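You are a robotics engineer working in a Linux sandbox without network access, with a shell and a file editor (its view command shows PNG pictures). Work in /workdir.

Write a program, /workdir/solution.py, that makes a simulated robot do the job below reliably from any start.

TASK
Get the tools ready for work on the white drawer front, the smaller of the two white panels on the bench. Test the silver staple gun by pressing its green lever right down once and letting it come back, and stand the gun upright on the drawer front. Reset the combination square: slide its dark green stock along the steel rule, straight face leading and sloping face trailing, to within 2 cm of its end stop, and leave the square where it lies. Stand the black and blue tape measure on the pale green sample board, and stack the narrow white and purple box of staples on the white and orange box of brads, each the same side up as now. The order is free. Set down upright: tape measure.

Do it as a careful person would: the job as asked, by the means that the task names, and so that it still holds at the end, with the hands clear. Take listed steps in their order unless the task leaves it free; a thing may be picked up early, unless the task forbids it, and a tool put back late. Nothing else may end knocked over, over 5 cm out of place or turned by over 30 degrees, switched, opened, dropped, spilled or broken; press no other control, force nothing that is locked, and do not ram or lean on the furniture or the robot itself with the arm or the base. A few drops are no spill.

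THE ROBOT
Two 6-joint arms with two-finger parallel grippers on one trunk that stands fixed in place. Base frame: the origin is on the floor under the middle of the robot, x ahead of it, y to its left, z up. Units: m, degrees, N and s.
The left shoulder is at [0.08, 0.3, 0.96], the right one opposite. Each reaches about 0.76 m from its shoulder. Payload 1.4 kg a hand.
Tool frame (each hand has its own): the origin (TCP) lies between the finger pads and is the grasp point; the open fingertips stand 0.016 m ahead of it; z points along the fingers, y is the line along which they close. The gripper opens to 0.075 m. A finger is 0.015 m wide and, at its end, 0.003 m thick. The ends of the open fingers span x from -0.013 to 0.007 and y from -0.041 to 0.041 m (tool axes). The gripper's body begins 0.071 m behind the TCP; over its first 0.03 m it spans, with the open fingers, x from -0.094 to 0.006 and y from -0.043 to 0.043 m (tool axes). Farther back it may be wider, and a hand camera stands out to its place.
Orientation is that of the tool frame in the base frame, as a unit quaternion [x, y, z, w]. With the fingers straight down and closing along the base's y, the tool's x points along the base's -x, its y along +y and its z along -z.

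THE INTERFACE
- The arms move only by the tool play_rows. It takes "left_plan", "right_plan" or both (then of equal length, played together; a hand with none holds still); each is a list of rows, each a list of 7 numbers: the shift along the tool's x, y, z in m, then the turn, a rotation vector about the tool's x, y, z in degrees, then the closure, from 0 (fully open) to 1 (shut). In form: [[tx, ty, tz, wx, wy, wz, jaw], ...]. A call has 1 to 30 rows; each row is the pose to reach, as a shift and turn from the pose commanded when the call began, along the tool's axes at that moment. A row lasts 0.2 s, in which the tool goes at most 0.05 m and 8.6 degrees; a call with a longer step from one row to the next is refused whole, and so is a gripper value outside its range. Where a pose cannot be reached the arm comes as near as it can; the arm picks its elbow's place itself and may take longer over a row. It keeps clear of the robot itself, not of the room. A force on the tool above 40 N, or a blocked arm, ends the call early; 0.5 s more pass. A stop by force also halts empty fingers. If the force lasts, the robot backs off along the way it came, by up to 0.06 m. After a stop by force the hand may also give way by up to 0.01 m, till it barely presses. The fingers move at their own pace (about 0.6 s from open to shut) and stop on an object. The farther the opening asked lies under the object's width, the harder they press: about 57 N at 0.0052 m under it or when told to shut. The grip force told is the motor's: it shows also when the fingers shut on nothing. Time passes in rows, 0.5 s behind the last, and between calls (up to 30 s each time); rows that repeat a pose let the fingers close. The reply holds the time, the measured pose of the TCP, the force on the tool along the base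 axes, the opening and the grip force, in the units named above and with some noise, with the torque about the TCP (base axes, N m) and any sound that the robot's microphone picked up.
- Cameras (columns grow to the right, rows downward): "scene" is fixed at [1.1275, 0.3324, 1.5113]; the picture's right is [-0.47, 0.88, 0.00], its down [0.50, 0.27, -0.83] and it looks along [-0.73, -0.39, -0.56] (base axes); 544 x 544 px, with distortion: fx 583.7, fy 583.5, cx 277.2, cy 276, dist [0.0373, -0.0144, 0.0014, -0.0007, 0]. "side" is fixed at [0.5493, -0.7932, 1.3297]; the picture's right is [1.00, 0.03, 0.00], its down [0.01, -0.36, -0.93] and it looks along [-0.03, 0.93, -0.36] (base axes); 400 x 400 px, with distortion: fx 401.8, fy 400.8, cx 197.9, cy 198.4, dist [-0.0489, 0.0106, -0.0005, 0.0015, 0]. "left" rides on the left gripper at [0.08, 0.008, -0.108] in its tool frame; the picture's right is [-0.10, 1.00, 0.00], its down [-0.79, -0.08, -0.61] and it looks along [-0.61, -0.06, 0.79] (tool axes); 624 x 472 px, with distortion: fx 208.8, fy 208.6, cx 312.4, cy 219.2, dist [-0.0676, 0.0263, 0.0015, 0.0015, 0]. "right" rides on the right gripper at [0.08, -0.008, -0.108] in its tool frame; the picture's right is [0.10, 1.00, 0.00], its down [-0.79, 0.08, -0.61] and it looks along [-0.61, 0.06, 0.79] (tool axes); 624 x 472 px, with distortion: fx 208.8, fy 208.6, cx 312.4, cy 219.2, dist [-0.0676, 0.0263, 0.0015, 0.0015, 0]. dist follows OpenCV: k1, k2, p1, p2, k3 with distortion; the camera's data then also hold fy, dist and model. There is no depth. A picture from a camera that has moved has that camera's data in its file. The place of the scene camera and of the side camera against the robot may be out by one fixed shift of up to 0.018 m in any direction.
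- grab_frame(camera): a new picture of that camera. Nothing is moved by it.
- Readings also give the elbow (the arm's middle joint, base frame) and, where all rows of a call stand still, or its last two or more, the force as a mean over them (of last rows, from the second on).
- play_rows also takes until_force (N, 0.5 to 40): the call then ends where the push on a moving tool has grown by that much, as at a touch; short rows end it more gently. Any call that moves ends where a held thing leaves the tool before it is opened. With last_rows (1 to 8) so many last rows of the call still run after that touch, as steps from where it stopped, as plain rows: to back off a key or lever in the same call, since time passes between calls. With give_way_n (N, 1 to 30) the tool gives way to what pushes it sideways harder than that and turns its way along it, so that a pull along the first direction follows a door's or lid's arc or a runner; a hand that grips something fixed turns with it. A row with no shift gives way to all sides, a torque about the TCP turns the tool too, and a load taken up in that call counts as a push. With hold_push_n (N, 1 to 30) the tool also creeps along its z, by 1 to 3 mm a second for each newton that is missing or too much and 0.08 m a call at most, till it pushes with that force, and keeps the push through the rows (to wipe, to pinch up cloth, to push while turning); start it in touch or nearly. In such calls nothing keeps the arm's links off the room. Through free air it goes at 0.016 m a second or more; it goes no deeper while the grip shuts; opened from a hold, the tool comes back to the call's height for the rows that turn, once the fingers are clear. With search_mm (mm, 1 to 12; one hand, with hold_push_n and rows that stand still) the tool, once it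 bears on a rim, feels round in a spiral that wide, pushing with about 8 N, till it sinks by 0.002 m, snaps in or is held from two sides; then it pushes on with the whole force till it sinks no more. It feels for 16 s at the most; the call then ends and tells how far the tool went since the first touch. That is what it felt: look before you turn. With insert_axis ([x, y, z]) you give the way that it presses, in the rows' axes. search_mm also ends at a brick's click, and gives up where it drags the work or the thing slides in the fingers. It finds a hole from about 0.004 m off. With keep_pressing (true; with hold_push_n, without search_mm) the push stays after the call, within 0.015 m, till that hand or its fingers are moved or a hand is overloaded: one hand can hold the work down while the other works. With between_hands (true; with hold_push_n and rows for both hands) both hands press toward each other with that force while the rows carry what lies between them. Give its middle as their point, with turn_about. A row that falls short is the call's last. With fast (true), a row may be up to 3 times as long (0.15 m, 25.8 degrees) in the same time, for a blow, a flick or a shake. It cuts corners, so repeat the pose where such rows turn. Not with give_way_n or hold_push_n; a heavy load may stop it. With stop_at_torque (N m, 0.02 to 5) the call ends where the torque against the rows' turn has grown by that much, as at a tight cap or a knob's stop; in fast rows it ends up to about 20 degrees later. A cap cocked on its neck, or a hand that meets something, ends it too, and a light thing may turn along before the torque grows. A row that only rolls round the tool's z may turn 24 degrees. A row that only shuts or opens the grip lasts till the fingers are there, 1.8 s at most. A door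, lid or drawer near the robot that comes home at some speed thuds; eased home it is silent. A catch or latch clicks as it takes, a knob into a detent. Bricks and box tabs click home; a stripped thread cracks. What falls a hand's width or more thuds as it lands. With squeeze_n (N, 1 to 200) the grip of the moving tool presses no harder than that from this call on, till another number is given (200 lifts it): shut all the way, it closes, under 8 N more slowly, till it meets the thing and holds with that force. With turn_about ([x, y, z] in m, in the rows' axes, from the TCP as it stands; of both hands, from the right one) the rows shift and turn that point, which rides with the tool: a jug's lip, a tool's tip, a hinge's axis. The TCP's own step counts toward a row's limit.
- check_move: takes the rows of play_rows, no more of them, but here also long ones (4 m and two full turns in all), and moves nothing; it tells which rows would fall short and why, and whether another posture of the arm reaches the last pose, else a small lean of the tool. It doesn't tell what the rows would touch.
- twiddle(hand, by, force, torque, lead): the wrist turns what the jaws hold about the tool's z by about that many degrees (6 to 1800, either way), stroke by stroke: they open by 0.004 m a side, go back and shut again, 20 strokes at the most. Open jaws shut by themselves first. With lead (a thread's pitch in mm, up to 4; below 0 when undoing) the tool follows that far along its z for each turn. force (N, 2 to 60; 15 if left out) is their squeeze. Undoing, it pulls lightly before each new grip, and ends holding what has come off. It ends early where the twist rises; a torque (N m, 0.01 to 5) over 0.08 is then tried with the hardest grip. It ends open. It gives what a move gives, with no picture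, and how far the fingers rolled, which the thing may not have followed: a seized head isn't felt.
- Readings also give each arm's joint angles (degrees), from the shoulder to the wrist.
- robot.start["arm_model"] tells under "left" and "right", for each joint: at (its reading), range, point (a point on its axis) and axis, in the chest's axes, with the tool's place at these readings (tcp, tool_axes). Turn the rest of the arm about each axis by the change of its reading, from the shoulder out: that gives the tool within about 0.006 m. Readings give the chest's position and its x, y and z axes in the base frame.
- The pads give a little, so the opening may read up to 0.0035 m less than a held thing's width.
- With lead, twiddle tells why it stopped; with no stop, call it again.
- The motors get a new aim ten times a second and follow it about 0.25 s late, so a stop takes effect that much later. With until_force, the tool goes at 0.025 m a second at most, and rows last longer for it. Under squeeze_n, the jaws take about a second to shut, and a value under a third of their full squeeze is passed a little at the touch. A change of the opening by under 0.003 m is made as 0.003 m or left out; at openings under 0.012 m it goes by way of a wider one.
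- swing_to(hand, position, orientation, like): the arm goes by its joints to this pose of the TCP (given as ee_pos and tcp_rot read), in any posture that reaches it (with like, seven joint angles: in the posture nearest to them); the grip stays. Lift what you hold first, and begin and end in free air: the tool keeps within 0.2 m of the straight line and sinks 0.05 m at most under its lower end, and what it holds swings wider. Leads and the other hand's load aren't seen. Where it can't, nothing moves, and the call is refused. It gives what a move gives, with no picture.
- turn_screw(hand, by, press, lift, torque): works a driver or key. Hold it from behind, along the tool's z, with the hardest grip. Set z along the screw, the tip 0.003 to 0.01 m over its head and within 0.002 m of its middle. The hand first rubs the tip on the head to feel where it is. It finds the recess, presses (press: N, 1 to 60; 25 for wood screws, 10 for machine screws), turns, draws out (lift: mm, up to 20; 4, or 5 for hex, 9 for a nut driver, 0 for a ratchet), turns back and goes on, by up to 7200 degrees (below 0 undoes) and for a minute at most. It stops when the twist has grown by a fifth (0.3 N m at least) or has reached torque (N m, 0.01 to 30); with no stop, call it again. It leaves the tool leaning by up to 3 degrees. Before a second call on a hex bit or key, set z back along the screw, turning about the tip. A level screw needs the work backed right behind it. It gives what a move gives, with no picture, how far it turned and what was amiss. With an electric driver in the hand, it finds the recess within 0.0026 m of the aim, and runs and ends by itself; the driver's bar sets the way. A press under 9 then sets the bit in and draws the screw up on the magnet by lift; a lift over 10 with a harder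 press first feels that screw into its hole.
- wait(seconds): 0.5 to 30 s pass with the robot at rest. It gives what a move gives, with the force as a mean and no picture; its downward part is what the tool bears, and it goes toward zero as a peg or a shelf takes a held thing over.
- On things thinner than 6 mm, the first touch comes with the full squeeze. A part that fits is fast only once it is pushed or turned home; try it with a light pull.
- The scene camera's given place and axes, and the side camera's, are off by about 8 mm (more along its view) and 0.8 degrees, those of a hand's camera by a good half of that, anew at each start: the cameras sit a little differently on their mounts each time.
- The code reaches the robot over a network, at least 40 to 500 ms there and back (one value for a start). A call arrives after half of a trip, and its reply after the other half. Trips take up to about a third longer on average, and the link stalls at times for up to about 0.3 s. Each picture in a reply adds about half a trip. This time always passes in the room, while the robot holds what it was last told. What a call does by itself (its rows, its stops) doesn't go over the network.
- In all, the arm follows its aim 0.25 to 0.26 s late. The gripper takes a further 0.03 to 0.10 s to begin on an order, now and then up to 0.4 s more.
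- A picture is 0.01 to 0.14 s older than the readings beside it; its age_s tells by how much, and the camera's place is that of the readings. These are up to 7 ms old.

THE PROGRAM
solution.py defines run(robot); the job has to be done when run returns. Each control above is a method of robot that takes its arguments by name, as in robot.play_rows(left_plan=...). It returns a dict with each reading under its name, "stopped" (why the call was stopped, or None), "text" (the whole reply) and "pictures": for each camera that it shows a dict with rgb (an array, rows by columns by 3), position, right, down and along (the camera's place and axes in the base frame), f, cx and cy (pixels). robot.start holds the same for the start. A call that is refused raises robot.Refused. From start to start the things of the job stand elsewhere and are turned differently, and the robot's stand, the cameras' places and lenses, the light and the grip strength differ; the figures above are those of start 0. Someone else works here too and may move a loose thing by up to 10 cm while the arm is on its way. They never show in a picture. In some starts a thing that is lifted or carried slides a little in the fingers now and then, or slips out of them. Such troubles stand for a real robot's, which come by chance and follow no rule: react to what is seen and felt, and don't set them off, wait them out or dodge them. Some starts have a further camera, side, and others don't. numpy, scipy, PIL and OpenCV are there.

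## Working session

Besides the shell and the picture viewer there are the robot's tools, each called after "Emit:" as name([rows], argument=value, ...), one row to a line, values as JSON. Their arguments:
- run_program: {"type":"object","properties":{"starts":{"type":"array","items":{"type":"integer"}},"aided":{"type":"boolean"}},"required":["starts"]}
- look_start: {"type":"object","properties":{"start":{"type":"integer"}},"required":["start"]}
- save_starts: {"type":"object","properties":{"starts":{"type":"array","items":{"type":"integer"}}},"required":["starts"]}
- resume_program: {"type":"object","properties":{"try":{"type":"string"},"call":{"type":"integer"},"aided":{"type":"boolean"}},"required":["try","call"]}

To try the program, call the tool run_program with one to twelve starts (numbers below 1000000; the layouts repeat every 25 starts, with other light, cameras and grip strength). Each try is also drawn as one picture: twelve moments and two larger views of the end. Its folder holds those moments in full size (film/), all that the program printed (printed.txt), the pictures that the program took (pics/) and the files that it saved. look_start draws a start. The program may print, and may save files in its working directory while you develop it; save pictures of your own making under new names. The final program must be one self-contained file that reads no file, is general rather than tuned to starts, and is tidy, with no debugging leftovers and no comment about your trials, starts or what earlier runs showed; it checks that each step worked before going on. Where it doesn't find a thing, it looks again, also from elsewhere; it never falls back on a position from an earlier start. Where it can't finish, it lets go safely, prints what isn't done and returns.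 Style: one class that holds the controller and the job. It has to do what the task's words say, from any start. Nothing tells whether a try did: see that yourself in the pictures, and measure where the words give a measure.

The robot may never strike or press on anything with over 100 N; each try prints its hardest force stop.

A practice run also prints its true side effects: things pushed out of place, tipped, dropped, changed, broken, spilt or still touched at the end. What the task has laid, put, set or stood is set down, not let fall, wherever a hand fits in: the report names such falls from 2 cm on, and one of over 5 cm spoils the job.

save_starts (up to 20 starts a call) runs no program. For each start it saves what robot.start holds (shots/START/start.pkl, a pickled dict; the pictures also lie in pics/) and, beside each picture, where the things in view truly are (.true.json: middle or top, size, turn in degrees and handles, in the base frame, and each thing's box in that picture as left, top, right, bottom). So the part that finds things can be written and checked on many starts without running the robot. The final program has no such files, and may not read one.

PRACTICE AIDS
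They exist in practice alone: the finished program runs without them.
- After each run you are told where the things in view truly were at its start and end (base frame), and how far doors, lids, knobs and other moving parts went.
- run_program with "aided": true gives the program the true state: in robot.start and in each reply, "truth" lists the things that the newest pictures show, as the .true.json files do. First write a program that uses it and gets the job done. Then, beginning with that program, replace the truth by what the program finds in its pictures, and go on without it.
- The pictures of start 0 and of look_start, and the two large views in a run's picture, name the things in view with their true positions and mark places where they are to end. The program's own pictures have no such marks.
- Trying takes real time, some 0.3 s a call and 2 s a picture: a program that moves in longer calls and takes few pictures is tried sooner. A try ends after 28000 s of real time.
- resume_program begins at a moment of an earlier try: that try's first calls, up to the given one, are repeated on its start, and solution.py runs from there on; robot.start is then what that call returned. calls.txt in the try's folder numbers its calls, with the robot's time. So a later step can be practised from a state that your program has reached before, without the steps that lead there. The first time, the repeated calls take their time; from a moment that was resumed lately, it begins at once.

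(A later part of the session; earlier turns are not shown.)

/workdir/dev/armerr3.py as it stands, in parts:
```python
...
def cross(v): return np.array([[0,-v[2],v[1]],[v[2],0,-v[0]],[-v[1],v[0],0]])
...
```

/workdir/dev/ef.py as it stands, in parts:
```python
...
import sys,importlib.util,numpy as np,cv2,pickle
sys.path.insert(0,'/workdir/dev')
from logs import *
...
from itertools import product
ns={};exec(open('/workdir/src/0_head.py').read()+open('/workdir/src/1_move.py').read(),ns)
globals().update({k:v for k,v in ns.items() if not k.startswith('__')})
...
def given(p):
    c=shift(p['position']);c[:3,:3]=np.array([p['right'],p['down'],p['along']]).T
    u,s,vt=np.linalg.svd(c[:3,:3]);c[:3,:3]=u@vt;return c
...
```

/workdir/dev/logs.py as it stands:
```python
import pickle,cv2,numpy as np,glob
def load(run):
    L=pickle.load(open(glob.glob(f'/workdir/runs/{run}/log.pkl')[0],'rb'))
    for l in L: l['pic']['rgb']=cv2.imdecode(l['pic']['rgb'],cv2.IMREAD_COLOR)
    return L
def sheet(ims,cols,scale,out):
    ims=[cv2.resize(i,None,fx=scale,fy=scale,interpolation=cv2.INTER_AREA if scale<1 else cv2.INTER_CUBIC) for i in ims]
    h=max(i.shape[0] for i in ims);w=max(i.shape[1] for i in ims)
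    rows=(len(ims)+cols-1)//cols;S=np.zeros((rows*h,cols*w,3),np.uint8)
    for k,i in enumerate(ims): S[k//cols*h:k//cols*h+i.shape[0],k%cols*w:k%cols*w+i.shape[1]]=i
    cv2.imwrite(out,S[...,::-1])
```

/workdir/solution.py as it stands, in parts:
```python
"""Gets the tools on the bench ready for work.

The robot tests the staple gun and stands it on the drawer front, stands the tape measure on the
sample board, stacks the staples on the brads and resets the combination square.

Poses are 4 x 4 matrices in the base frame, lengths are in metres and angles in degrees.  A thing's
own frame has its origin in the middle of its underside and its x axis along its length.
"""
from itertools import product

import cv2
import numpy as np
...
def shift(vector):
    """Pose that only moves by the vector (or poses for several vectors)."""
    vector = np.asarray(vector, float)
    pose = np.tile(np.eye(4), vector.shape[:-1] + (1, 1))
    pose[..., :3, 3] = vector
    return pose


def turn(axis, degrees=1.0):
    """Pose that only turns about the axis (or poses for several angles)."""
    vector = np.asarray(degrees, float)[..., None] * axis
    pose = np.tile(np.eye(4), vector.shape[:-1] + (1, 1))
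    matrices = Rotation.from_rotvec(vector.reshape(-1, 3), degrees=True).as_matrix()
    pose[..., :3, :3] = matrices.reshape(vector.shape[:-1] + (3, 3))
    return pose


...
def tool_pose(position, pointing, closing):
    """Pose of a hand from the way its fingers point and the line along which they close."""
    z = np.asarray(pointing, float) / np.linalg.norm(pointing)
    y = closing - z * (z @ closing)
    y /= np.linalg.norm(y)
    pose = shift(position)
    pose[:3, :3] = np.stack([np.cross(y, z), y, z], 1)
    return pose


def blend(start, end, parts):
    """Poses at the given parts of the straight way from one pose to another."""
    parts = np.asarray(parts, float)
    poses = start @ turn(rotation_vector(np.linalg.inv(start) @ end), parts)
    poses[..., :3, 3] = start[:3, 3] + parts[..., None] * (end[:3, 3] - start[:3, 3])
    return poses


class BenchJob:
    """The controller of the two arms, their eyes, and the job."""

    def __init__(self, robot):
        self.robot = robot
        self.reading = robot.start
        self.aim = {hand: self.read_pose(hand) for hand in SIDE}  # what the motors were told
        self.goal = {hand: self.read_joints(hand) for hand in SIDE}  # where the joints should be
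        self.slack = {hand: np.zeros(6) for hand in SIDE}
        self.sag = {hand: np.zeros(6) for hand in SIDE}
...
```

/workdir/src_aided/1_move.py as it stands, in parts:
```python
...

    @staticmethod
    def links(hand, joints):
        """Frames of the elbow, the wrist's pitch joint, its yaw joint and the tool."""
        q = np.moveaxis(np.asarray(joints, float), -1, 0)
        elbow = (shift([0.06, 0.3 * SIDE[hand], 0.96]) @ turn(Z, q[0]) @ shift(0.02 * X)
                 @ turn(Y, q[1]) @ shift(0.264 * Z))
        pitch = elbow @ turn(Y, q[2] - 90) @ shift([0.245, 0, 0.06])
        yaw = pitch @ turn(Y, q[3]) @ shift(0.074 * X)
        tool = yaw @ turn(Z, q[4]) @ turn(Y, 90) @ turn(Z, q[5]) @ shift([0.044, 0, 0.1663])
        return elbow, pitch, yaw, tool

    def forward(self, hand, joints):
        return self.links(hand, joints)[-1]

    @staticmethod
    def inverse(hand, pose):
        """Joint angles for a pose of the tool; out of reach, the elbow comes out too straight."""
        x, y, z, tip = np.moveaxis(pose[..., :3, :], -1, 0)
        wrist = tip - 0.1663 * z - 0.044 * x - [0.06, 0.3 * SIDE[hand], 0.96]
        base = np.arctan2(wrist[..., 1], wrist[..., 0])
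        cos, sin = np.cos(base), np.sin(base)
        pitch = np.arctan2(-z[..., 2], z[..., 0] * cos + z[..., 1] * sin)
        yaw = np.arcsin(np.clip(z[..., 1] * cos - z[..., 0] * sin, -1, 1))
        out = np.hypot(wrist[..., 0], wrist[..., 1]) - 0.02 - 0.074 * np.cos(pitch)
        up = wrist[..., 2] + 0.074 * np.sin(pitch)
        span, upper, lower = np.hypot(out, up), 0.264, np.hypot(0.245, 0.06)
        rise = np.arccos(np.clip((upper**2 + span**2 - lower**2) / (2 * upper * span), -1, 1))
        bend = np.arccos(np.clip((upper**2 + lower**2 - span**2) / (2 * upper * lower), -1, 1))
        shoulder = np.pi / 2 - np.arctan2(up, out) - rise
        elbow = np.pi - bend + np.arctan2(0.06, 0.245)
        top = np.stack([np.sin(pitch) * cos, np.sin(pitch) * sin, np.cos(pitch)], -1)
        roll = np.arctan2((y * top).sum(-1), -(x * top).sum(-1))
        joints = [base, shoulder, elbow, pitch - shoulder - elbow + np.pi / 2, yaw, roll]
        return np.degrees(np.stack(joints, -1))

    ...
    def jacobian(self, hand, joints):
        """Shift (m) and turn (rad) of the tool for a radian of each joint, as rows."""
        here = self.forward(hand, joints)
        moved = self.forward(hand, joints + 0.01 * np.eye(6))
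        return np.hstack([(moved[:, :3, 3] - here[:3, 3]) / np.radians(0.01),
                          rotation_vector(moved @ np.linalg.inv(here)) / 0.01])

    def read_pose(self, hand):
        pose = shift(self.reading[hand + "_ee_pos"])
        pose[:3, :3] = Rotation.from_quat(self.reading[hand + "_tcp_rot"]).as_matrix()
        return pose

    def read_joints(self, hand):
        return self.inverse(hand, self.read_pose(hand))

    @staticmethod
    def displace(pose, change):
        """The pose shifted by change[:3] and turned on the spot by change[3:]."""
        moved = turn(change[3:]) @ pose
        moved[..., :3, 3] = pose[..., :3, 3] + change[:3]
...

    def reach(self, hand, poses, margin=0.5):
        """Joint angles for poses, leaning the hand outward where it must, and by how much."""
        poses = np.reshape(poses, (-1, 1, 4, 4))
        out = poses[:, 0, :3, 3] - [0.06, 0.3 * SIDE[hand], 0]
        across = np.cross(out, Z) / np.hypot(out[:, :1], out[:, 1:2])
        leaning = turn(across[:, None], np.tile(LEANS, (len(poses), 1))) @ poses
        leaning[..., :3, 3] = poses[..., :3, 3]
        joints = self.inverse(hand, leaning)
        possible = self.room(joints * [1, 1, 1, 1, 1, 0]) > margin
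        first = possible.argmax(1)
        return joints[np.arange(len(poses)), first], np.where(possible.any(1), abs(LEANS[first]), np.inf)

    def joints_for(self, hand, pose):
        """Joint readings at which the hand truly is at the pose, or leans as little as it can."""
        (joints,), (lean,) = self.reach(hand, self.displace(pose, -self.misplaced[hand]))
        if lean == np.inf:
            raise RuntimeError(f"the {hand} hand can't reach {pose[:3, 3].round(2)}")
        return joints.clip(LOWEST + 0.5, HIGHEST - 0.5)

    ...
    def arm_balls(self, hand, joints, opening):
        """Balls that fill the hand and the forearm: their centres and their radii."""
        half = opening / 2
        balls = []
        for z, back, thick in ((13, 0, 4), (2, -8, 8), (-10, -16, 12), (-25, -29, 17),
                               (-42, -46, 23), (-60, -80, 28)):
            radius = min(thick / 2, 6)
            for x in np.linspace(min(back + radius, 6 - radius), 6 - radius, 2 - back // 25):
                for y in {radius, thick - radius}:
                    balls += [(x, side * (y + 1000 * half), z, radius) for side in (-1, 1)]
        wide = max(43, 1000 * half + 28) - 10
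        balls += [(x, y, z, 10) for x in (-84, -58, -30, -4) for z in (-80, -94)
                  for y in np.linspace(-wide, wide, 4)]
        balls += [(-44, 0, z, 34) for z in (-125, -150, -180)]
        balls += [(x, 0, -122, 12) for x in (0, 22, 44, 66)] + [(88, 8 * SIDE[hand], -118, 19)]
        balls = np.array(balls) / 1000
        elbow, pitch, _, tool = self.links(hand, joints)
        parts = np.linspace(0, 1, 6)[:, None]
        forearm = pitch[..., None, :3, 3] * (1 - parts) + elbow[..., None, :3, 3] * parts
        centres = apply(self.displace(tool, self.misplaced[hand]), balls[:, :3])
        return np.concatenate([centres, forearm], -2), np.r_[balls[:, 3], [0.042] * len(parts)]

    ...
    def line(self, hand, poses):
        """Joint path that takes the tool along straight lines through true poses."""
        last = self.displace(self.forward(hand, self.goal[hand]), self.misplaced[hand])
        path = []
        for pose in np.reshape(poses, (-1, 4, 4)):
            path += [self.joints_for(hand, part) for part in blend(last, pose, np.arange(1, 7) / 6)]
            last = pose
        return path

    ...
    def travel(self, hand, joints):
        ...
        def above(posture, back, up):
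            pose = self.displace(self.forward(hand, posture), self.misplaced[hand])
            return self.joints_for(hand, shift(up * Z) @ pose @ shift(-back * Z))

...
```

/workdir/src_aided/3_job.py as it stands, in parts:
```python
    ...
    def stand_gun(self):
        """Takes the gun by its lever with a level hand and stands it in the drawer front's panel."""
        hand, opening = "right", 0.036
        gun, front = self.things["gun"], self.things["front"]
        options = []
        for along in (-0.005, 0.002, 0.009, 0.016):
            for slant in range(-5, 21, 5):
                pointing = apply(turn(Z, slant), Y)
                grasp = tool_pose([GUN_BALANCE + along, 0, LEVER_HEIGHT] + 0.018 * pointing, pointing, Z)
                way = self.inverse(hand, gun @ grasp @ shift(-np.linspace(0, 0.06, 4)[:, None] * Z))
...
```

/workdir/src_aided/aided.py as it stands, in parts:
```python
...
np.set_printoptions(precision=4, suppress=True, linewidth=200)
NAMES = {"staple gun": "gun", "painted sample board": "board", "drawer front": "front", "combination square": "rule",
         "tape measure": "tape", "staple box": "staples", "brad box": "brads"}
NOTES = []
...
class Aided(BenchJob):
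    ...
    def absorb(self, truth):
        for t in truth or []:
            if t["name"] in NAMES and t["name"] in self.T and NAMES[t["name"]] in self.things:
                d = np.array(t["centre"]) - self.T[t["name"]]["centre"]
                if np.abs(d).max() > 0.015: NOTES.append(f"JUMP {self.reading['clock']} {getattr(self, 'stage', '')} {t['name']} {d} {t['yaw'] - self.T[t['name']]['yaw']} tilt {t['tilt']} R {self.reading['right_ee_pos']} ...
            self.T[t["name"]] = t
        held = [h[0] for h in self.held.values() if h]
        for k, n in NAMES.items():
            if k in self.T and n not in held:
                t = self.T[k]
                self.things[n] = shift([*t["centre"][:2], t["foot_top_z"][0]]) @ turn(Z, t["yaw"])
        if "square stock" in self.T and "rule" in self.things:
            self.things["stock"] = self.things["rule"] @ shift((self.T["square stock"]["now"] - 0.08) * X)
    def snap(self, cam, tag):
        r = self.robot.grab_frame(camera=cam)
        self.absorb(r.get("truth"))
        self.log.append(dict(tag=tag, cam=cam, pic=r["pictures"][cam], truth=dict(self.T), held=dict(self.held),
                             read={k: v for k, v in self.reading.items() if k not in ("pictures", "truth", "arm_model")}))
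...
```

View /workdir/view/a.png

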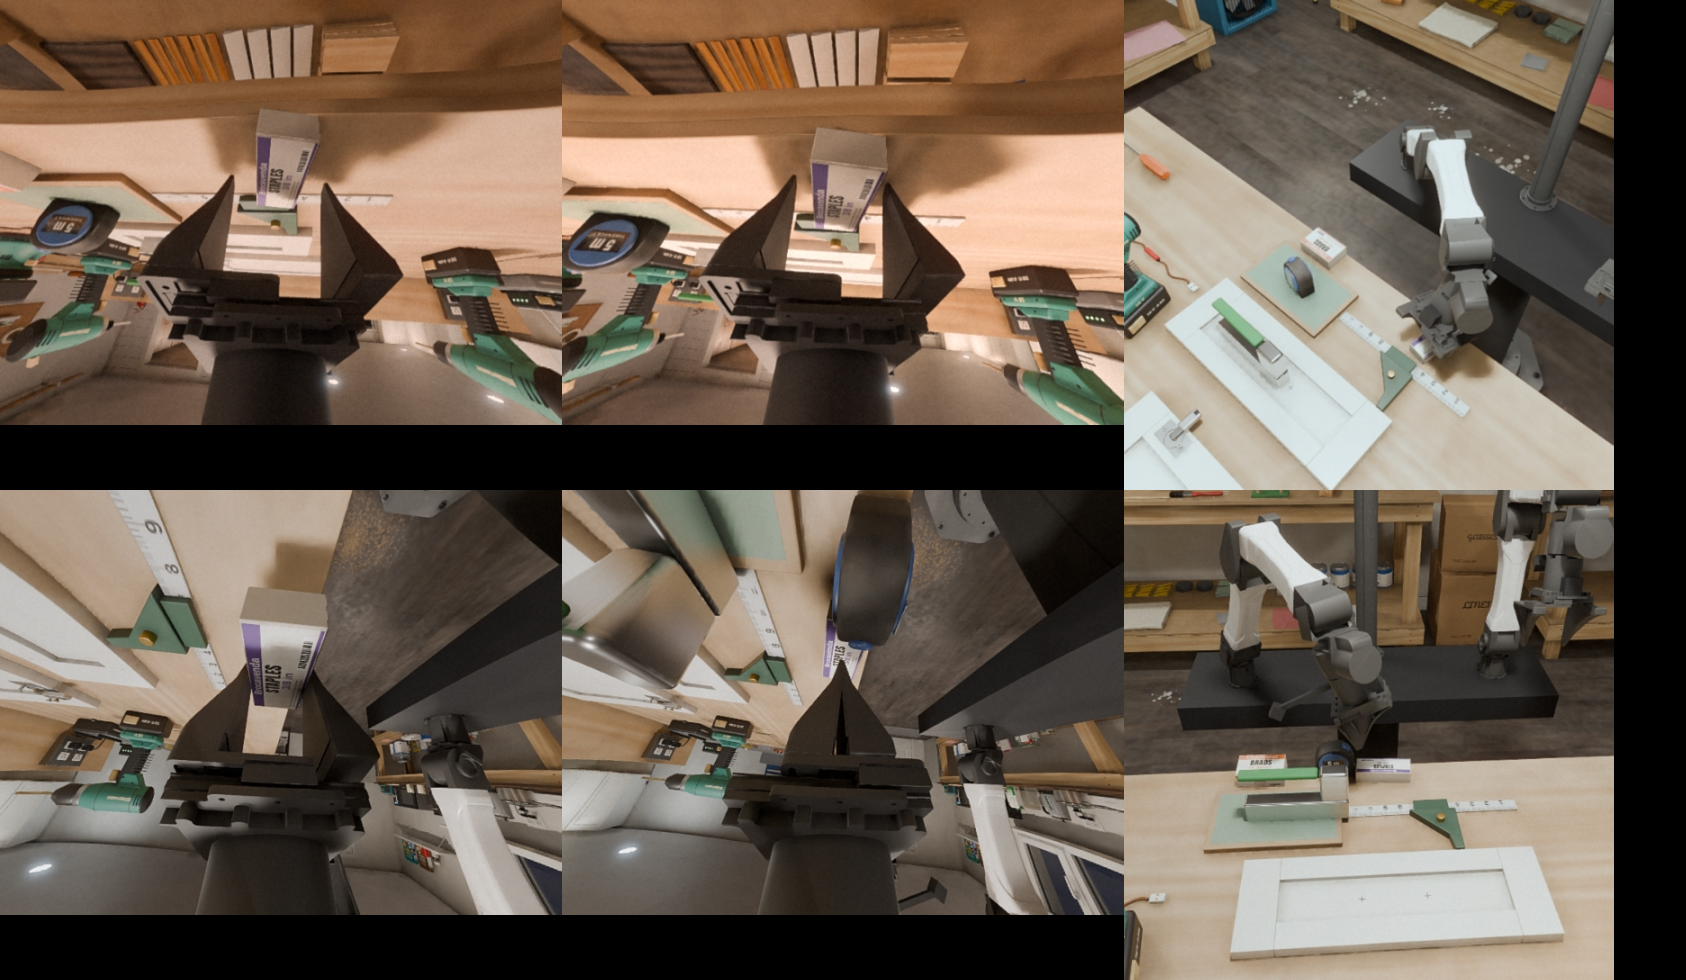

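```bash
cd /workdir; cat > src/0_head.py <<'E'
"""Gets the tools on the bench ready for work.

The robot tests the staple gun and stands it on the drawer front, stands the tape measure on the
sample board, stacks the staples on the brads and resets the combination square.

It sees by matching the outlines of the things to edges in its pictures.  One Kalman filter holds
where the things are and how the arms truly stand, so every picture also calibrates the arm.

Poses are 4 x 4 matrices in the base frame, lengths are in metres and angles in degrees.  A thing's
own frame has its origin in the middle of its underside and its x axis along its length.
"""
from itertools import product

import cv2
import numpy as np
from scipy.spatial import ConvexHull
from scipy.spatial.transform import Rotation

X, Y, Z = np.eye(3)

# The arms.  Joints: base, shoulder, elbow, wrist pitch, wrist yaw, roll.
SIDE = {"left": 1, "right": -1}
LOWEST = np.array([-90, -60, 29, -86.5, -85, -116])
HIGHEST = np.array([90, 116, 168, 86.5, 85, 116])
STIFFNESS = np.radians([80, 80, 80, 10, 10, 10])  # N m per degree
FRICTION = np.array([0.15, 0.65, 0.45, 0.3, 0.25, 0.2])  # dead band of each joint
DITHER = np.array([0.35, 1.1, -0.95, 0.6, 0.45, 0.45])
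PARKED = np.array([0.0, -5, 80, 84, 0, 0])
LOOKOUTS = np.array([[15, 8, 58, 84, 0, 0], [22, 25, 54, 84, 0, 0], [30, 30, 38, 84, 0, 0]])
LEANS = np.array(sorted(np.arange(-30.0, 75), key=lambda lean: abs(lean - 0.1)))
WIDEST = 0.075
FINGERTIP = 0.016
# Edges of a finger as its camera sees them: x, distance from the pad's face and z, in millimetres.
FINGER_EDGES = [((-13.1, 0, 2.4), (-39, 0, -37.6)), ((7.7, 2.7, 8.4), (7.7, 7.2, -15.6)),
                ((7.7, 10.7, -23.6), (7.7, 20, -45.6)), ((7.7, 0.5, 12.1), (7.7, 2.1, 12.1))]

# The things.
BENCH = 0.88
WEIGHT = {"gun": 8.0, "tape": 2.5, "staples": 2.0}
LEVER_HEIGHT, LEVER_PIVOT, LEVER_TRAVEL = 0.093, -0.040, 18.0
GUN_BALANCE = -0.010
THICKNESS = {"gun": 0.009, "tape": 0.032, "staples": 0.040}
# Ways to take a thing across its width: height of the fingertips, opening, and how awkward it is.
GRIPS = {"tape": [(0.020, 0.070, 0), (0.030, 0.070, 0.5), (0.020, 0.054, 1), (0.030, 0.054, 1.5)],
         "staples": [(0.005, 0.070, 0), (0.009, 0.070, 0.5), (0.005, 0.057, 1), (0.009, 0.057, 1.5)]}
# Height at which a thing rests on another.
TOPS = {"board": 0.012, "front": 0.011, "brads": 0.030}
# Boxes that hold each thing, as x, y and z ranges in millimetres.
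SOLIDS = {
    "gun": [(-85, 85, -14, 14, 0, 42), (-85, -43, -13, 13, 42, 100), (-43, 86, -11, 11, 88, 98)],
    "brads": [(-42.5, 42.5, -27.5, 27.5, 0, 30)],
    "staples": [(-50, 50, -20, 20, 0, 25)],
    "tape": [(-36, 34, -17, 17, 0, 48), (-29, 29, -16, 16, 48, 59), (-20, 20, -16, 16, 59, 67)],
    "stock": [(-30, 28, -12, 12, 0, 10), (-40, 20, 12, 50, 0, 22), (-40, -10, 50, 100, 0, 15)],
    "front": [(-225, 225, -75, 75, 0, 19)],
    "board": [(-110, 110, -65, 65, 0, 12)],
    "rule": [(-150, 150, -12, 12, 0, 3)],
}
# Weights of log red, green and blue that set a colour off from what lies around it.
TONES = {"white": (-0.5, 0, 1), "bright": (0, 0, 0.7), "mint": (-1, 1, 0), "green": (-0.6, 1, -0.4),
         "dark": (-0.25, -0.15, 0), "purple": (0, -1, 1), "orange": (1, -0.5, -0.5),
         "black": (-0.4, -0.3, -0.1)}
# Convex patches of one colour by which each thing is known, as corners in millimetres.
PATCHES = {
    "gun": [("green", [*product((-39, 85), (-11, 11), (91.5, 94.5)),
                       *product((-39, 85), (-10, 10), (89.3, 96.7)),
                       *product((-39, 85), (-7, 7), (88, 98))])],
    "brads": [("bright", [*product((-42.5, 42.5), (-25, 15), (29.9, 30))]),
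              ("orange", [*product((-42.5, 42.5), (15, 27.5), (29.9, 30))])],
    "staples": [("bright", [*product((-50, 50), (-17, 10.5), (24.9, 25))]),
                ("purple", [*product((-50, 50), (10.5, 20), (24.9, 25))])],
    "tape": [("dark", [(33 * np.cos(angle), y, 33 + 33 * np.sin(angle)) for y in (-16, 16)
                       for angle in np.linspace(0, np.pi, 13)] + [*product((-35, 33), (-16, 16), (0, 20))])],
    "stock": [("dark", [(x, y, z) for x, y in ((-40, 12), (38, 12), (-22, 68), (-40, 68)) for z in (0, 15)]),
              ("dark", [(x, y, z) for x, y in ((-40, 68), (-22, 68), (-26, 100), (-40, 100)) for z in (0, 15)]),
              ("dark", [*product((-30, 28), (-12, 12), (3, 10))])],
    "front": [("white", [*product((-225.2, 225.2), (-75.3, 75.3), (18.9, 19))])],
    "board": [("mint", [*product((-100, 100), (-55, 55), (11.9, 12))])],
    "rule": [("white", [*product((-150, 150), (-12, 12), (2.9, 3))])],
}

# The filter's state has six numbers for each of these: a shift and a turn, or the joints' offsets.
SLOT = {name: slice(6 * index, 6 * index + 6) for index, name in enumerate(
    [*SOLIDS, *SIDE, "scene", "left joints", "right joints"])}
UNKNOWN = {"thing": [0.02, 0.02, 0.006, 1, 1, 8], "arm": [0.005, 0.005, 0.005, 0.5, 0.5, 0.1],
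           "joints": [1.4] * 6, "scene": [0.014, 0.014, 0.014, 0.9, 0.9, 0.9],
           "mount": [0.005, 0.005, 0.005, 0.2, 0.2, 0.2]}
DRIFT = {"thing": [0.0003, 0.0003, 0.0001, 0.02, 0.02, 0.15], "arm": [0.0008, 0.0008, 0.0008, 0.05, 0.05, 0],
         "joints": [0.05, 0.05, 0.05, 0.15, 0.15, 0.12]}


def shift(vector):
    """Pose that only moves by the vector (or poses for several vectors)."""
    vector = np.asarray(vector, float)
    pose = np.tile(np.eye(4), vector.shape[:-1] + (1, 1))
    pose[..., :3, 3] = vector
    return pose


def turn(axis, degrees=1.0):
    """Pose that only turns about the axis (or poses for several angles)."""
    vector = np.asarray(degrees, float)[..., None] * axis
    pose = np.tile(np.eye(4), vector.shape[:-1] + (1, 1))
    matrices = Rotation.from_rotvec(vector.reshape(-1, 3), degrees=True).as_matrix()
    pose[..., :3, :3] = matrices.reshape(vector.shape[:-1] + (3, 3))
    return pose


def displace(pose, change):
    """The pose shifted by the first three numbers and turned on the spot by the last three."""
    moved = turn(change[..., 3:]) @ pose
    moved[..., :3, 3] = pose[..., :3, 3] + change[..., :3]
    return moved


def apply(pose, points):
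    origin = pose[..., None, :3, 3] if pose.ndim > 2 else pose[:3, 3]
    return np.asarray(points) @ np.swapaxes(pose[..., :3, :3], -1, -2) + origin


def rotation_vector(pose):
    return Rotation.from_matrix(pose[..., :3, :3]).as_rotvec(degrees=True)


def heading(pose):
    return np.degrees(np.arctan2(pose[..., 1, 0], pose[..., 0, 0]))


def wrap(degrees, period=360):
    return (degrees + period / 2) % period - period / 2


def tool_pose(position, pointing, closing):
    """Pose of a hand from the way its fingers point and the line along which they close."""
    z = np.asarray(pointing, float) / np.linalg.norm(pointing)
    y = closing - z * (z @ closing)
    y /= np.linalg.norm(y)
    pose = shift(position)
    pose[:3, :3] = np.stack([np.cross(y, z), y, z], 1)
    return pose


def blend(start, end, parts):
    """Poses at the given parts of the straight way from one pose to another."""
    parts = np.asarray(parts, float)
    poses = start @ turn(rotation_vector(np.linalg.inv(start) @ end), parts)
    poses[..., :3, 3] = start[:3, 3] + parts[..., None] * (end[:3, 3] - start[:3, 3])
    return poses


class BenchJob:
    """The controller of the two arms, their eyes, and the job."""

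    def __init__(self, robot):
        self.robot = robot
        self.reading = robot.start
        self.stand = {hand: self.shoulder(hand) for hand in SIDE}  # true place of arms and scene camera
        self.stand["scene"] = self.given_camera(robot.start["pictures"]["scene"])
        self.offset = {hand: np.zeros(6) for hand in SIDE}  # true joint angles less the read ones
        self.given_mount = {hand: np.linalg.inv(self.read_pose(hand))
                            @ self.given_camera(robot.start["pictures"][hand]) for hand in SIDE}
        self.mount = dict(self.given_mount)  # true place of a camera on its hand
        self.aim = {hand: self.read_joints(hand) for hand in SIDE}  # what the motors were told
        self.goal = dict(self.aim)  # where the joints should be
        self.slack = {hand: np.zeros(6) for hand in SIDE}
        self.sag = {hand: np.zeros(6) for hand in SIDE}
        self.push = {hand: np.zeros(6) for hand in SIDE}  # force and torque the hand exerts
        self.opening = {hand: WIDEST for hand in SIDE}
        self.held = {hand: None for hand in SIDE}  # name and pose in the hand
        self.things = {}  # last known poses
        self.lost = set(SOLIDS)
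        self.edges = {name: self.edges_of(name) for name in SOLIDS}
        self.spread = np.zeros((6 * len(SLOT), 6 * len(SLOT)))
        self.random = np.random.default_rng(0)
        self.sounds = ""
E
python - <<'E'
s=open('/workdir/src/1_move.py').read()
a=s.index('    @staticmethod\n    def links'); b=s.index('    @staticmethod\n    def room')
s=s[:a]+'''    @staticmethod
    def shoulder(hand):
        return shift([0.06, 0.3 * SIDE[hand], 0.96])

    @staticmethod
    def links(joints):
        """Frames of the elbow, the wrist and the tool, seen from the shoulder."""
        q = np.moveaxis(np.asarray(joints, float), -1, 0)
        elbow = turn(Z, q[0]) @ shift(0.02 * X) @ turn(Y, q[1]) @ shift(0.264 * Z)
        wrist = elbow @ turn(Y, q[2] - 90) @ shift([0.245, 0, 0.06])
        tool = (wrist @ turn(Y, q[3]) @ shift(0.074 * X) @ turn(Z, q[4]) @ turn(Y, 90)
                @ turn(Z, q[5]) @ shift([0.044, 0, 0.1663]))
        return elbow, wrist, tool

    @staticmethod
    def angles(tool):
        """Joint angles for a tool seen from the shoulder; out of reach, the elbow is too straight."""
        x, y, z, tip = np.moveaxis(tool[..., :3, :], -1, 0)
        wrist = tip - 0.1663 * z - 0.044 * x
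'''+s[s.index('        base = np.arctan2(wrist'):b]+'''    def forward(self, hand, joints):
        """True pose of the tool at these joint readings."""
        return self.stand[hand] @ self.links(joints + self.offset[hand])[-1]

    def inverse(self, hand, pose):
        """Joint readings at which the tool truly has this pose."""
        return self.angles(np.linalg.inv(self.stand[hand]) @ pose) - self.offset[hand]

'''+s[b:]
a=s.index('    def read_joints'); b=s.index('    def reach')
s=s[:a]+'''    def read_joints(self, hand):
        return self.angles(np.linalg.inv(self.shoulder(hand)) @ self.read_pose(hand))

    def true_pose(self, hand):
        return self.forward(hand, self.read_joints(hand))

'''+s[b:]
s=s.replace("out = poses[:, 0, :3, 3] - [0.06, 0.3 * SIDE[hand], 0]","out = poses[:, 0, :3, 3] - self.stand[hand][:3, 3]")
s=s.replace("self.reach(hand, self.displace(pose, -self.misplaced[hand]))","self.reach(hand, pose)")
s=s.replace("elbow, pitch, _, tool = self.links(hand, joints)","elbow, wrist, tool = (self.stand[hand] @ link for link in self.links(joints + self.offset[hand]))")
s=s.replace("forearm = pitch[...","forearm = wrist[...")
s=s.replace("apply(self.displace(tool, self.misplaced[hand]), balls[:, :3])","apply(tool, balls[:, :3])")
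s=s.replace("last = self.displace(self.forward(hand, self.goal[hand]), self.misplaced[hand])","last = self.forward(hand, self.goal[hand])")
s=s.replace("pose = self.displace(self.forward(hand, posture), self.misplaced[hand])","pose = self.forward(hand, posture)")
open('/workdir/src/1_move.py','w').write(s)
E
cat > src/2_see.py <<'E'

    # ---------------------------------------------------------------- outlines and pictures

    @staticmethod
    def edges_of(name):
        """Pieces of a thing's edges: middle, span, middle of the patch, both faces' normals, tone."""
        hulls = [ConvexHull(np.array(corners) / 1000) for _, corners in PATCHES[name]]
        pieces = []
        for hull, (tone, _) in zip(hulls, PATCHES[name]):
            fused = [other for other, (its_tone, _) in zip(hulls, PATCHES[name])
                     if other is not hull and its_tone == tone]
            for face, neighbours in enumerate(hull.neighbors):
                for beside in neighbours[neighbours > face]:
                    normals = hull.equations[[face, beside], :3]
                    start, end = hull.points[np.intersect1d(*hull.simplices[[face, beside]])]
                    count = round(np.linalg.norm(end - start) / 0.003) * (normals[0] @ normals[1] < 0.999)
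                    for index in range(count):
                        middle = start + (index + 0.5) / count * (end - start)
                        if all((other.equations @ [*middle, 1]).max() > 0.0005 for other in fused):
                            pieces.append([middle, (end - start) / count, hull.points.mean(0),
                                           *normals, TONES[tone]])
        return np.array(pieces)

    @staticmethod
    def given_camera(picture):
        return tool_pose(picture["position"], picture["along"], np.array(picture["down"]))

    def picture(self, camera):
        """A new view: the picture with its lens, and how the arms stood."""
        view = dict(self.robot.grab_frame(camera=camera)["pictures"][camera], camera=camera)
        view["image"] = np.log(cv2.GaussianBlur(view["rgb"].astype(np.float32), (0, 0), 0.7) + 12)
        view["arms"] = {hand: (self.read_joints(hand), self.reading[hand + "_width"]) for hand in SIDE}
        if camera in SIDE:
            tool = self.given_camera(view) @ np.linalg.inv(self.given_mount[camera])
            view["joints"] = self.angles(np.linalg.inv(self.shoulder(camera)) @ tool)
        return view

    def camera_pose(self, view):
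        camera = view["camera"]
        return self.forward(camera, view["joints"]) @ self.mount[camera] if camera in SIDE else self.stand[camera]

    @staticmethod
    def project(view, camera, points):
        local = (points - camera[:3, 3]) @ camera[:3, :3]
        x, y = np.moveaxis(local[..., :2] / np.maximum(local[..., 2:], 0.001), -1, 0)
        k1, k2, p1, p2, _ = view["dist"]
        square = x * x + y * y
        scale = 1 + square * (k1 + k2 * square) + 2 * (p1 * y + p2 * x)
        return np.stack([view["f"] * (x * scale + p2 * square) + view["cx"],
                         view["fy"] * (y * scale + p1 * square) + view["cy"]], -1)

    @staticmethod
    def colours(view, pixels):
        pixels = pixels.astype(np.float32)
        return cv2.remap(view["image"], pixels[..., 0], pixels[..., 1], cv2.INTER_LINEAR,
                         borderMode=cv2.BORDER_REPLICATE)

    def in_sight(self, view, camera, points, things):
        """Which points lie in the picture and behind neither a thing nor an arm."""
        eye, pixels = camera[:3, 3], self.project(view, camera, points)
        rays = points - eye
        seen = ((pixels > 4) & (pixels < np.array(view["image"].shape[1::-1]) - 5)).all(1)
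        seen &= rays @ camera[:3, 2] > 0.03
        for name, pose in things.items():
            origin, ways = (eye - pose[:3, 3]) @ pose[:3, :3], rays @ pose[:3, :3] + 1e-12
            for solid in np.array(SOLIDS[name]) / 1000:
                low, high = (solid[::2] + 0.0012 - origin) / ways, (solid[1::2] - 0.0012 - origin) / ways
                enter = np.minimum(low, high).max(1)
                seen &= (enter > np.maximum(low, high).min(1)) | (enter < 0) | (enter > 1)
        lengths = np.linalg.norm(rays, axis=1, keepdims=True)
        for hand, (joints, opening) in view["arms"].items():
            centres, radii = self.arm_balls(hand, joints, opening)
            apart = np.linalg.norm(centres - eye, axis=1)
            depth = rays / lengths @ (centres - eye).T
            seen &= ~((apart > radii + 0.035) & (depth > 0) & (depth < lengths)
                      & (apart**2 - depth**2 < (radii + 0.003)**2)).any(1)
        return seen

    def trace(self, view, camera, pieces):
        """Pieces of edge as the camera sees them; the normals point into the patch."""
        points = pieces[:, 0]
        pixels = self.project(view, camera, points)
        spans = self.project(view, camera, points + pieces[:, 1]) - pixels
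        lengths = np.linalg.norm(spans, axis=1)
        normals = spans[:, ::-1] * [1, -1] / lengths[:, None]
        inward = self.project(view, camera, points + 0.01 * (pieces[:, 2] - points)) - pixels
        normals *= np.sign((inward * normals).sum(1, keepdims=True))
        return {"points": points, "pixels": pixels, "normals": normals, "tones": pieces[:, -1],
                "weights": np.minimum(lengths / 6, 1)}

    def outline(self, view, camera, name, pose):
        """The visible outline of a thing at a pose, and what part of the whole outline that is."""
        pieces = self.edges[name].copy()
        pieces[:, :5] = pieces[:, :5] @ pose[:3, :3].T
        pieces[:, [0, 2]] += pose[:3, 3]
        facing = ((camera[:3, 3] - pieces[:, :1]) * pieces[:, 3:5]).sum(2)
        pieces = pieces[facing[:, 0] * facing[:, 1] < 0]
        others = {other: place for other, place in self.things.items() if other not in self.lost}
        seen = self.in_sight(view, camera, pieces[:, 0], {**others, name: pose})
        return dict(self.trace(view, camera, pieces[seen]), part=seen.mean())

    def edge_offsets(self, view, outline, reach):
        """How many pixels inward the picture's edge lies at each piece, and how clear it is."""
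        steps = np.arange(-reach - 1.5, reach + 1.6, 0.5)
        across = outline["pixels"][:, None] + outline["normals"][:, None] * steps[:, None]
        tone = (self.colours(view, across) * outline["tones"][:, None]).sum(-1)
        rise = tone[:, 4:] - tone[:, :-4]
        before, middle, after, steps = rise[:, :-2], rise[:, 1:-1], rise[:, 2:], steps[3:-3]
        peaks = middle * (middle >= before) * (middle >= after)
        best = np.arange(len(peaks)), (peaks * (1 - 0.4 * (steps / reach)**2)).argmax(1)
        fine = (after - before)[best] / np.maximum((2 * middle - before - after)[best], 1e-6)
        return steps[best[1]] + 0.25 * fine.clip(-1, 1), (peaks[best] / 0.03 - 1).clip(0, 1)

    def agreement(self, view, outline):
        """Share of an outline that lies on edges in the picture, or None if too little shows."""
        weights = outline["weights"]
        if outline["part"] < 0.35 or weights.sum() < 10:
            return None
        offsets, clear = self.edge_offsets(view, outline, 3)
        return weights @ (clear * (2 - abs(offsets)).clip(0, 1)) / weights.sum()

    def match(self, view, camera, outlines, pivot, spread, tries, widths=(4, 3, 2, 1.5)):
        """Shift and turn about a pivot, within the spread, that lays outlines best on edges."""
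        points, normals, tones = (np.vstack([outline[key] for outline in outlines])
                                  for key in ("points", "normals", "tones"))
        weights = np.hstack([outline["weights"] / np.sqrt(outline["weights"].sum()) for outline in outlines])
        pick = slice(None, None, 1 + len(points) // 160)
        prior, best = np.linalg.inv(spread), np.zeros(6)
        for width in widths:
            changes = np.vstack([best, self.random.multivariate_normal(best, spread, tries)])
            pixels = self.project(view, camera, apply(displace(shift(pivot), changes), points[pick] - pivot))
            inside, outside = (self.colours(view, pixels + side * width * normals[pick]) for side in (1, -1))
            contrast = ((inside - outside) * tones[pick]).sum(-1)
            scores = np.tanh(contrast / 0.15) @ weights[pick] / weights[pick].sum()
            order = np.argsort(0.002 * (changes @ prior * changes).sum(1) - scores)
            best, spread = changes[order[0]], 0.8 * np.cov(changes[order[:15]].T) + 0.05 * spread
        return best

    def calibrate_mount(self, hand, views):
        """Finds where a camera truly sits on its hand from how it sees the open fingers."""
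        half = views[0]["arms"][hand][1] / 2
        pieces = []
        for side, ends in product((-1, 1), FINGER_EDGES):
            start, end = (np.array(ends) / 1000 + half * Y) * [1, side, 1]
            count = int(np.linalg.norm(end - start) / 0.004) + 3
            pieces += [[point, (end - start) / 2, [0, side * (half + 0.003), -0.033], TONES["black"]]
                       for point in np.linspace(start, end, count)]
        view = dict(views[0], image=np.mean([view["image"] for view in views], 0))
        mount = self.given_mount[hand]
        outline = self.trace(view, mount, np.array(pieces))
        outline["tones"] = 0.3 * outline["tones"]
        change = self.match(view, mount, [dict(outline, weights=np.ones(len(pieces)))], mount[:3, 3],
                            np.diag(UNKNOWN["mount"])**2, 1500, (4, 3, 2, 1.5, 1, 1))
        self.mount[hand] = displace(mount, -change)

    # ---------------------------------------------------------------- keeping track

    def loosen(self, name, deviations, afresh=False):
        """Makes the filter less sure of something, or lets it forget all it knew about it."""
        if afresh:
            self.spread[SLOT[name]] = self.spread[:, SLOT[name]] = 0
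        self.spread[SLOT[name], SLOT[name]] += np.diag(deviations)**2

    def forget(self):
        for name in SLOT:
            kind = "thing" if name in SOLIDS else "arm" if name in SIDE else name.split()[-1]
            self.loosen(name, UNKNOWN[kind], afresh=True)

    def correct(self, change):
        for poses in (self.things, self.stand):
            for name, pose in poses.items():
                poses[name] = displace(pose, change[SLOT[name]])
        for hand in SIDE:
            self.offset[hand] = self.offset[hand] + change[SLOT[hand + " joints"]]

    def camera_slopes(self, view):
        """How the camera shifts and turns with each number of the filter's state."""
        name, eye = view["camera"], self.camera_pose(view)[:3, 3]
        slopes = np.zeros((len(self.spread), 6))
        slopes[SLOT[name]] = np.eye(6)
        slopes[SLOT[name]][3:, :3] = np.radians(np.cross(np.eye(3), eye - self.stand[name][:3, 3]))
        if name in SIDE:
            moves = self.jacobian(name, view["joints"])
            sway = np.cross(moves[:, 3:], eye - self.forward(name, view["joints"])[:3, 3])
            slopes[SLOT[name + " joints"]] = np.c_[np.radians(moves[:, :3] + sway), moves[:, 3:]]
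        return slopes

    def outlines(self, view):
        """Outlines of the things whose places are known and that show in the view."""
        camera = self.camera_pose(view)
        found = {name: self.outline(view, camera, name, pose)
                 for name, pose in self.things.items() if name not in self.lost}
        return {name: outline for name, outline in found.items() if len(outline["points"]) > 3}

    def fit(self, view, change, reaches):
        """Kalman update by a view's edges; adds to the change so far and returns the new spread."""
        prior = np.linalg.inv(self.spread)
        information = prior
        for reach in reaches:
            camera, slopes = self.camera_pose(view), self.camera_slopes(view)
            rows, offsets, weights = [np.zeros((0, len(prior)))], [[]], [[]]
            for name, outline in self.outlines(view).items():
                points = outline["points"]
                nudged = self.project(view, camera, points[:, None] + 1e-5 * np.eye(3))
                pull = ((nudged - outline["pixels"][:, None]) * outline["normals"][:, None]).sum(-1) / 1e-5
                row = -np.c_[pull, np.radians(np.cross(points - camera[:3, 3], pull))] @ slopes.T
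                row[:, SLOT[name]] = np.c_[pull, np.radians(np.cross(points - self.things[name][:3, 3], pull))]
                offset, clear = self.edge_offsets(view, outline, reach)
                rows.append(row)
                offsets.append(offset)
                weights.append(clear * outline["weights"])
            rows, offsets, weights = np.vstack(rows), np.hstack(offsets), np.hstack(weights)
            step = np.zeros(len(prior))
            for _ in range(5):
                trusted = rows.T * weights / (1 + ((offsets - rows @ step) / max(reach / 4, 0.6))**2)
                information = prior + trusted @ rows
                step = np.linalg.solve(information, trusted @ offsets - prior @ change)
            self.correct(step)
            change += step
        return np.linalg.inv(information)

    def candidates(self, view, name, middle, reach):
        """Likely poses of a thing around a point, from the view spread out flat at its height."""
        cell, camera = 0.003, self.camera_pose(view)
        low, high = np.maximum(middle[:2] - reach, [0.3, -0.5]), np.minimum(middle[:2] + reach, [0.95, 0.5])
        grid = np.stack(np.meshgrid(*map(np.arange, low, high, [cell] * 2),
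                                    middle[2] + self.edges[name][:, 2, 2].mean(), indexing="ij"), -1)[:, :, 0]
        flat = cv2.GaussianBlur(self.colours(view, self.project(view, camera, grid)), (0, 0), 0.8)
        coarse = grid[::3, ::3]
        seen = self.in_sight(view, camera, coarse.reshape(-1, 3), {}).reshape(coarse.shape[:2])
        seen = seen.repeat(3, 0).repeat(3, 1)[:len(flat), :flat.shape[1]]
        half = int(np.linalg.norm(self.edges[name][:, 0, :2], axis=1).max() / cell) + 2
        sources = {}
        for tone, _ in PATCHES[name]:
            slopes = np.array(np.gradient(flat @ TONES[tone]))
            slopes *= seen / np.maximum(np.hypot(*slopes), 0.04)
            sources[tone] = -(np.gradient(slopes[0], axis=0) + np.gradient(slopes[1], axis=1)).astype(np.float32)
        found = []
        for angle in np.arange(0, 360, max(4, 180 // half)):
            masks = {tone: np.zeros((2 * half + 1, 2 * half + 1), np.float32) for tone in sources}
            for tone, corners in PATCHES[name]:
                corners = apply(turn(Z, angle), corners)[:, 1::-1] / 1000 / cell + half
                cv2.fillConvexPoly(masks[tone], cv2.convexHull(np.int32(16 * corners)), 1, shift=4)
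            score = sum(cv2.filter2D(sources[tone], -1, masks[tone], borderType=cv2.BORDER_CONSTANT)
                        for tone in sources)
            x, y, _ = grid.reshape(-1, 3)[score.argmax()]
            found.append((score.max(), shift([x, y, middle[2]]) @ turn(Z, angle)))
        poses = []
        for _, pose in sorted(found, key=lambda item: -item[0]):
            if all(abs(wrap(heading(pose) - heading(other))) > 12
                   or np.linalg.norm((pose - other)[:3, 3]) > 0.015 for other in poses):
                poses.append(pose)
        return poses[:6]

    def search(self, view, name, everywhere):
        """Looks for a thing near where it was, or on all the bench; returns agreement and pose."""
        camera = self.camera_pose(view)
        if everywhere or name not in self.things:
            poses = self.candidates(view, name, np.array([0.6, 0, BENCH + 0.004]), 0.5)
        else:
            last = self.things[name]
            poses = [last] + self.candidates(view, name, last[:3, 3], 0.12 + SOLIDS[name][0][1] / 1000)
        best = 0, None
        for pose in poses:
            outline = self.outline(view, camera, name, pose)
            if outline["part"] > 0.4:
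                spread = np.diag([0.005, 0.005, 0.005, 1, 1, 5])**2
                pose = displace(pose, self.match(view, camera, [outline], pose[:3, 3], spread, 250))
                outline = self.outline(view, camera, name, pose)
                score = (self.agreement(view, outline) or 0) * min(outline["part"] / 0.7, 1)
                best = max(best, (score, pose), key=lambda item: item[0])
        return best

    def support_of(self, name, pose):
        """The thing on which another one rests at this pose, if any."""
        for other in ("brads", "board", "front") if name in WEIGHT else ():
            if other in self.things:
                local = np.linalg.inv(self.things[other]) @ pose
                if (1000 * abs(local[:2, 3]) < SOLIDS[other][0][1:4:2]).all():
                    return other
        return None

    def let_rest(self, name):
        """Tells the filter that a thing stands level on the bench or on what lies under it."""
        pose = self.things[name]
        level = BENCH + TOPS.get(self.support_of(name, pose), 0)
        misses = np.r_[level - pose[2, 3], np.degrees(np.cross(pose[:3, 2], Z))[:2]]
        rows = np.arange(len(self.spread))[SLOT[name]][2:5]
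        gain = self.spread[:, rows] @ np.linalg.inv(
            self.spread[np.ix_(rows, rows)] + np.diag([0.0005, 0.2, 0.2])**2)
        self.correct(gain @ misses)
        self.spread -= gain @ self.spread[rows]

    def see(self, view, everywhere=False):
        """Takes in a view and returns how well it agrees with each thing that shows in it."""
        name = view["camera"]
        for thing in self.things:
            self.loosen(thing, DRIFT["thing"])
        if name in SIDE:
            self.loosen(name, DRIFT["arm"])
            self.loosen(name + " joints", DRIFT["joints"])
        change = np.zeros(len(self.spread))
        outlines = self.outlines(view)
        if outlines:
            camera, slopes = self.camera_pose(view), self.camera_slopes(view)
            spread = slopes.T @ self.spread @ slopes
            if np.trace(spread[3:, 3:]) > 3:
                sway = self.match(view, camera, outlines.values(), camera[:3, 3], 1.5 * spread, 2500, (6, 4, 3))
                change -= self.spread @ slopes @ np.linalg.solve(spread, sway)
                self.correct(change)
            self.fit(view, change, (8, 5, 3))
        for thing in SOLIDS:
            outline = thing in self.things and self.outline(view, self.camera_pose(view), thing, self.things[thing])
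            agreement = 0 if thing in self.lost else self.agreement(view, outline)
            if agreement is not None and agreement < 0.45:
                score, pose = self.search(view, thing, everywhere)
                self.trace_note(view, thing, agreement, score, pose)
                if score > max(0.6, agreement + 0.25):
                    self.things[thing], change[SLOT[thing]] = pose, 0
                    self.loosen(thing, UNKNOWN["thing"], afresh=True)
                    self.lost.discard(thing)
                elif agreement < 0.25:
                    self.lost.add(thing)
        self.spread = self.fit(view, change, (3, 2))
        for thing in self.things:
            if thing not in WEIGHT or self.things.keys() >= TOPS.keys():
                self.let_rest(thing)
        return {thing: self.agreement(view, outline) for thing, outline in self.outlines(view).items()}
E
cat > dev/rep.py <<'E'
"""replay logged pictures through the perception"""
import sys,time,numpy as np,cv2,pickle
sys.path.insert(0,'/workdir/dev')
from logs import *
ns={};exec(''.join(open(f'/workdir/src/{f}.py').read() for f in('0_head','1_move','2_see')),ns)
globals().update({k:v for k,v in ns.items() if not k.startswith('__')})
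np.set_printoptions(precision=1,suppress=True,linewidth=220)
NAMES={"staple gun":"gun","painted sample board":"board","drawer front":"front","combination square":"rule","tape measure":"tape","staple box":"staples","brad box":"brads"}
def things_of(T):
    th={}
    for k,n in NAMES.items():
        if k in T: t=T[k];th[n]=shift([*t['centre'][:2],t['foot_top_z'][0]])@turn(Z,t['yaw'])
    if 'rule' in th and 'square stock' in T: th['stock']=th['rule']@shift((T['square stock']['now']-.08)*X)
    return th
class R:
    def grab_frame(s,camera): return dict(pictures={camera:s.l['pic']})
class J(BenchJob):
    verbose=False
    def trace_note(s,view,thing,a,score,pose):
        tr=s.tr.get(thing)
        if s.verbose: print('      search',thing,'%.2f -> %.2f'%(a,score),None if pose is None or tr is None else ((pose-tr)[:3,3]*1000,round(wrap(heading(pose)-heading(tr)))))
    def view(s,l):
        s.robot.l=l;s.reading=l['read'];v=s.picture(l['cam']);v['l']=l;return v
def job(L):
    r=R();ll=[next(l for l in L if l['cam']==c) for c in('left','right','scene')]
    rd=dict(ll[0]['read']);rd.update({k:v for k,v in ll[1]['read'].items() if k.startswith('right')});rd['pictures']={l['cam']:l['pic'] for l in ll};r.start=rd
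    j=J(r);j.forget();j.tr=things_of(L[6]['truth']);return j
def errors(j):
    """errors after the best rigid 2-D alignment"""
    ns=[n for n in j.things if n in j.tr and n not in j.lost];a=np.array([j.things[n][:2,3] for n in ns]);b=np.array([j.tr[n][:2,3] for n in ns])
    yaw=np.median([wrap(heading(j.things[n])-heading(j.tr[n]),180) for n in ns]);Rm=turn(Z,-yaw)[:2,:2];d=(a-a.mean(0))@Rm.T+a.mean(0)-b;m=np.median(d,0)
    return f'all {m*1000} {yaw:.1f} | '+' '.join(f"{n[:3]} {1000*np.linalg.norm(e-m):.1f}/{1000*(j.things[n][2,3]-j.tr[n][2,3]):.0f}/{wrap(heading(j.things[n])-heading(j.tr[n])-yaw,180 if n in('front','board','rule','tape') else 360):.1f}" for n,e in zip(ns,d))+f' lost {j.lost or ""}'
def fmt(a): return ' '.join(f'{k[:3]} {v:.2f}' for k,v in a.items() if v is not None)
def draw(j,v,sc=2,box=None):
    im=cv2.resize(v['rgb'],None,fx=sc,fy=sc,interpolation=cv2.INTER_CUBIC)
    for n,o in j.outlines(v).items():
        off,cl=j.edge_offsets(v,o,3)
        for u,r,c in zip(o['pixels'],off,cl): cv2.circle(im,tuple(np.round((u+.5)*sc-.5).astype(int)),1,(0,0,255) if c>.5 and abs(r)<1.5 else (255,0,0),-1)
    return im if box is None else im[box[1]*sc:box[3]*sc,box[0]*sc:box[2]*sc]
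E
cat > dev/t_mount.py <<'E'
from rep import *
NOM,XX,g=pickle.load(open('mounts.pkl','rb'));D=[]
for run in sorted({k[0] for k in XX}):
    L=load(run);j=job(L)
    for h in SIDE:
        t=time.time();j.calibrate_mount(h,[j.view(l) for l in L[:6] if l['cam']==h]);x=XX[run,h]-[-1.2,0,3.6,0,0,0];M=shift(x[:3]/1000)@NOM[h]@turn(x[3:])
        d=np.r_[(j.mount[h]-M)[:3,3]*1000,rotation_vector(j.mount[h]@np.linalg.inv(M))];D.append(d)
        if abs(d).max()>1: print(run,h,d,round(time.time()-t,2))
print(np.mean(D,0).round(2).tolist(),np.std(D,0).round(2).tolist())
E
cd dev; python t_mount.py
```

```text
016_start1 right [-0.1 -1.1 -0.8 -0.2  0.2 -0.4] 0.07
016_start3 right [ 0.1 -1.1 -0.2 -0.3  0.  -0.4] 0.06
016_start8 left [ 0.5 -1.  -0.3 -0.3 -0.2 -0.3] 0.07
016_start8 right [ 0.1 -0.7 -1.2 -0.1  0.2 -0.3] 0.06
[0.23, -0.2, -0.11, -0.01, -0.05, -0.08] [0.27, 0.51, 0.41, 0.18, 0.16, 0.17]
```

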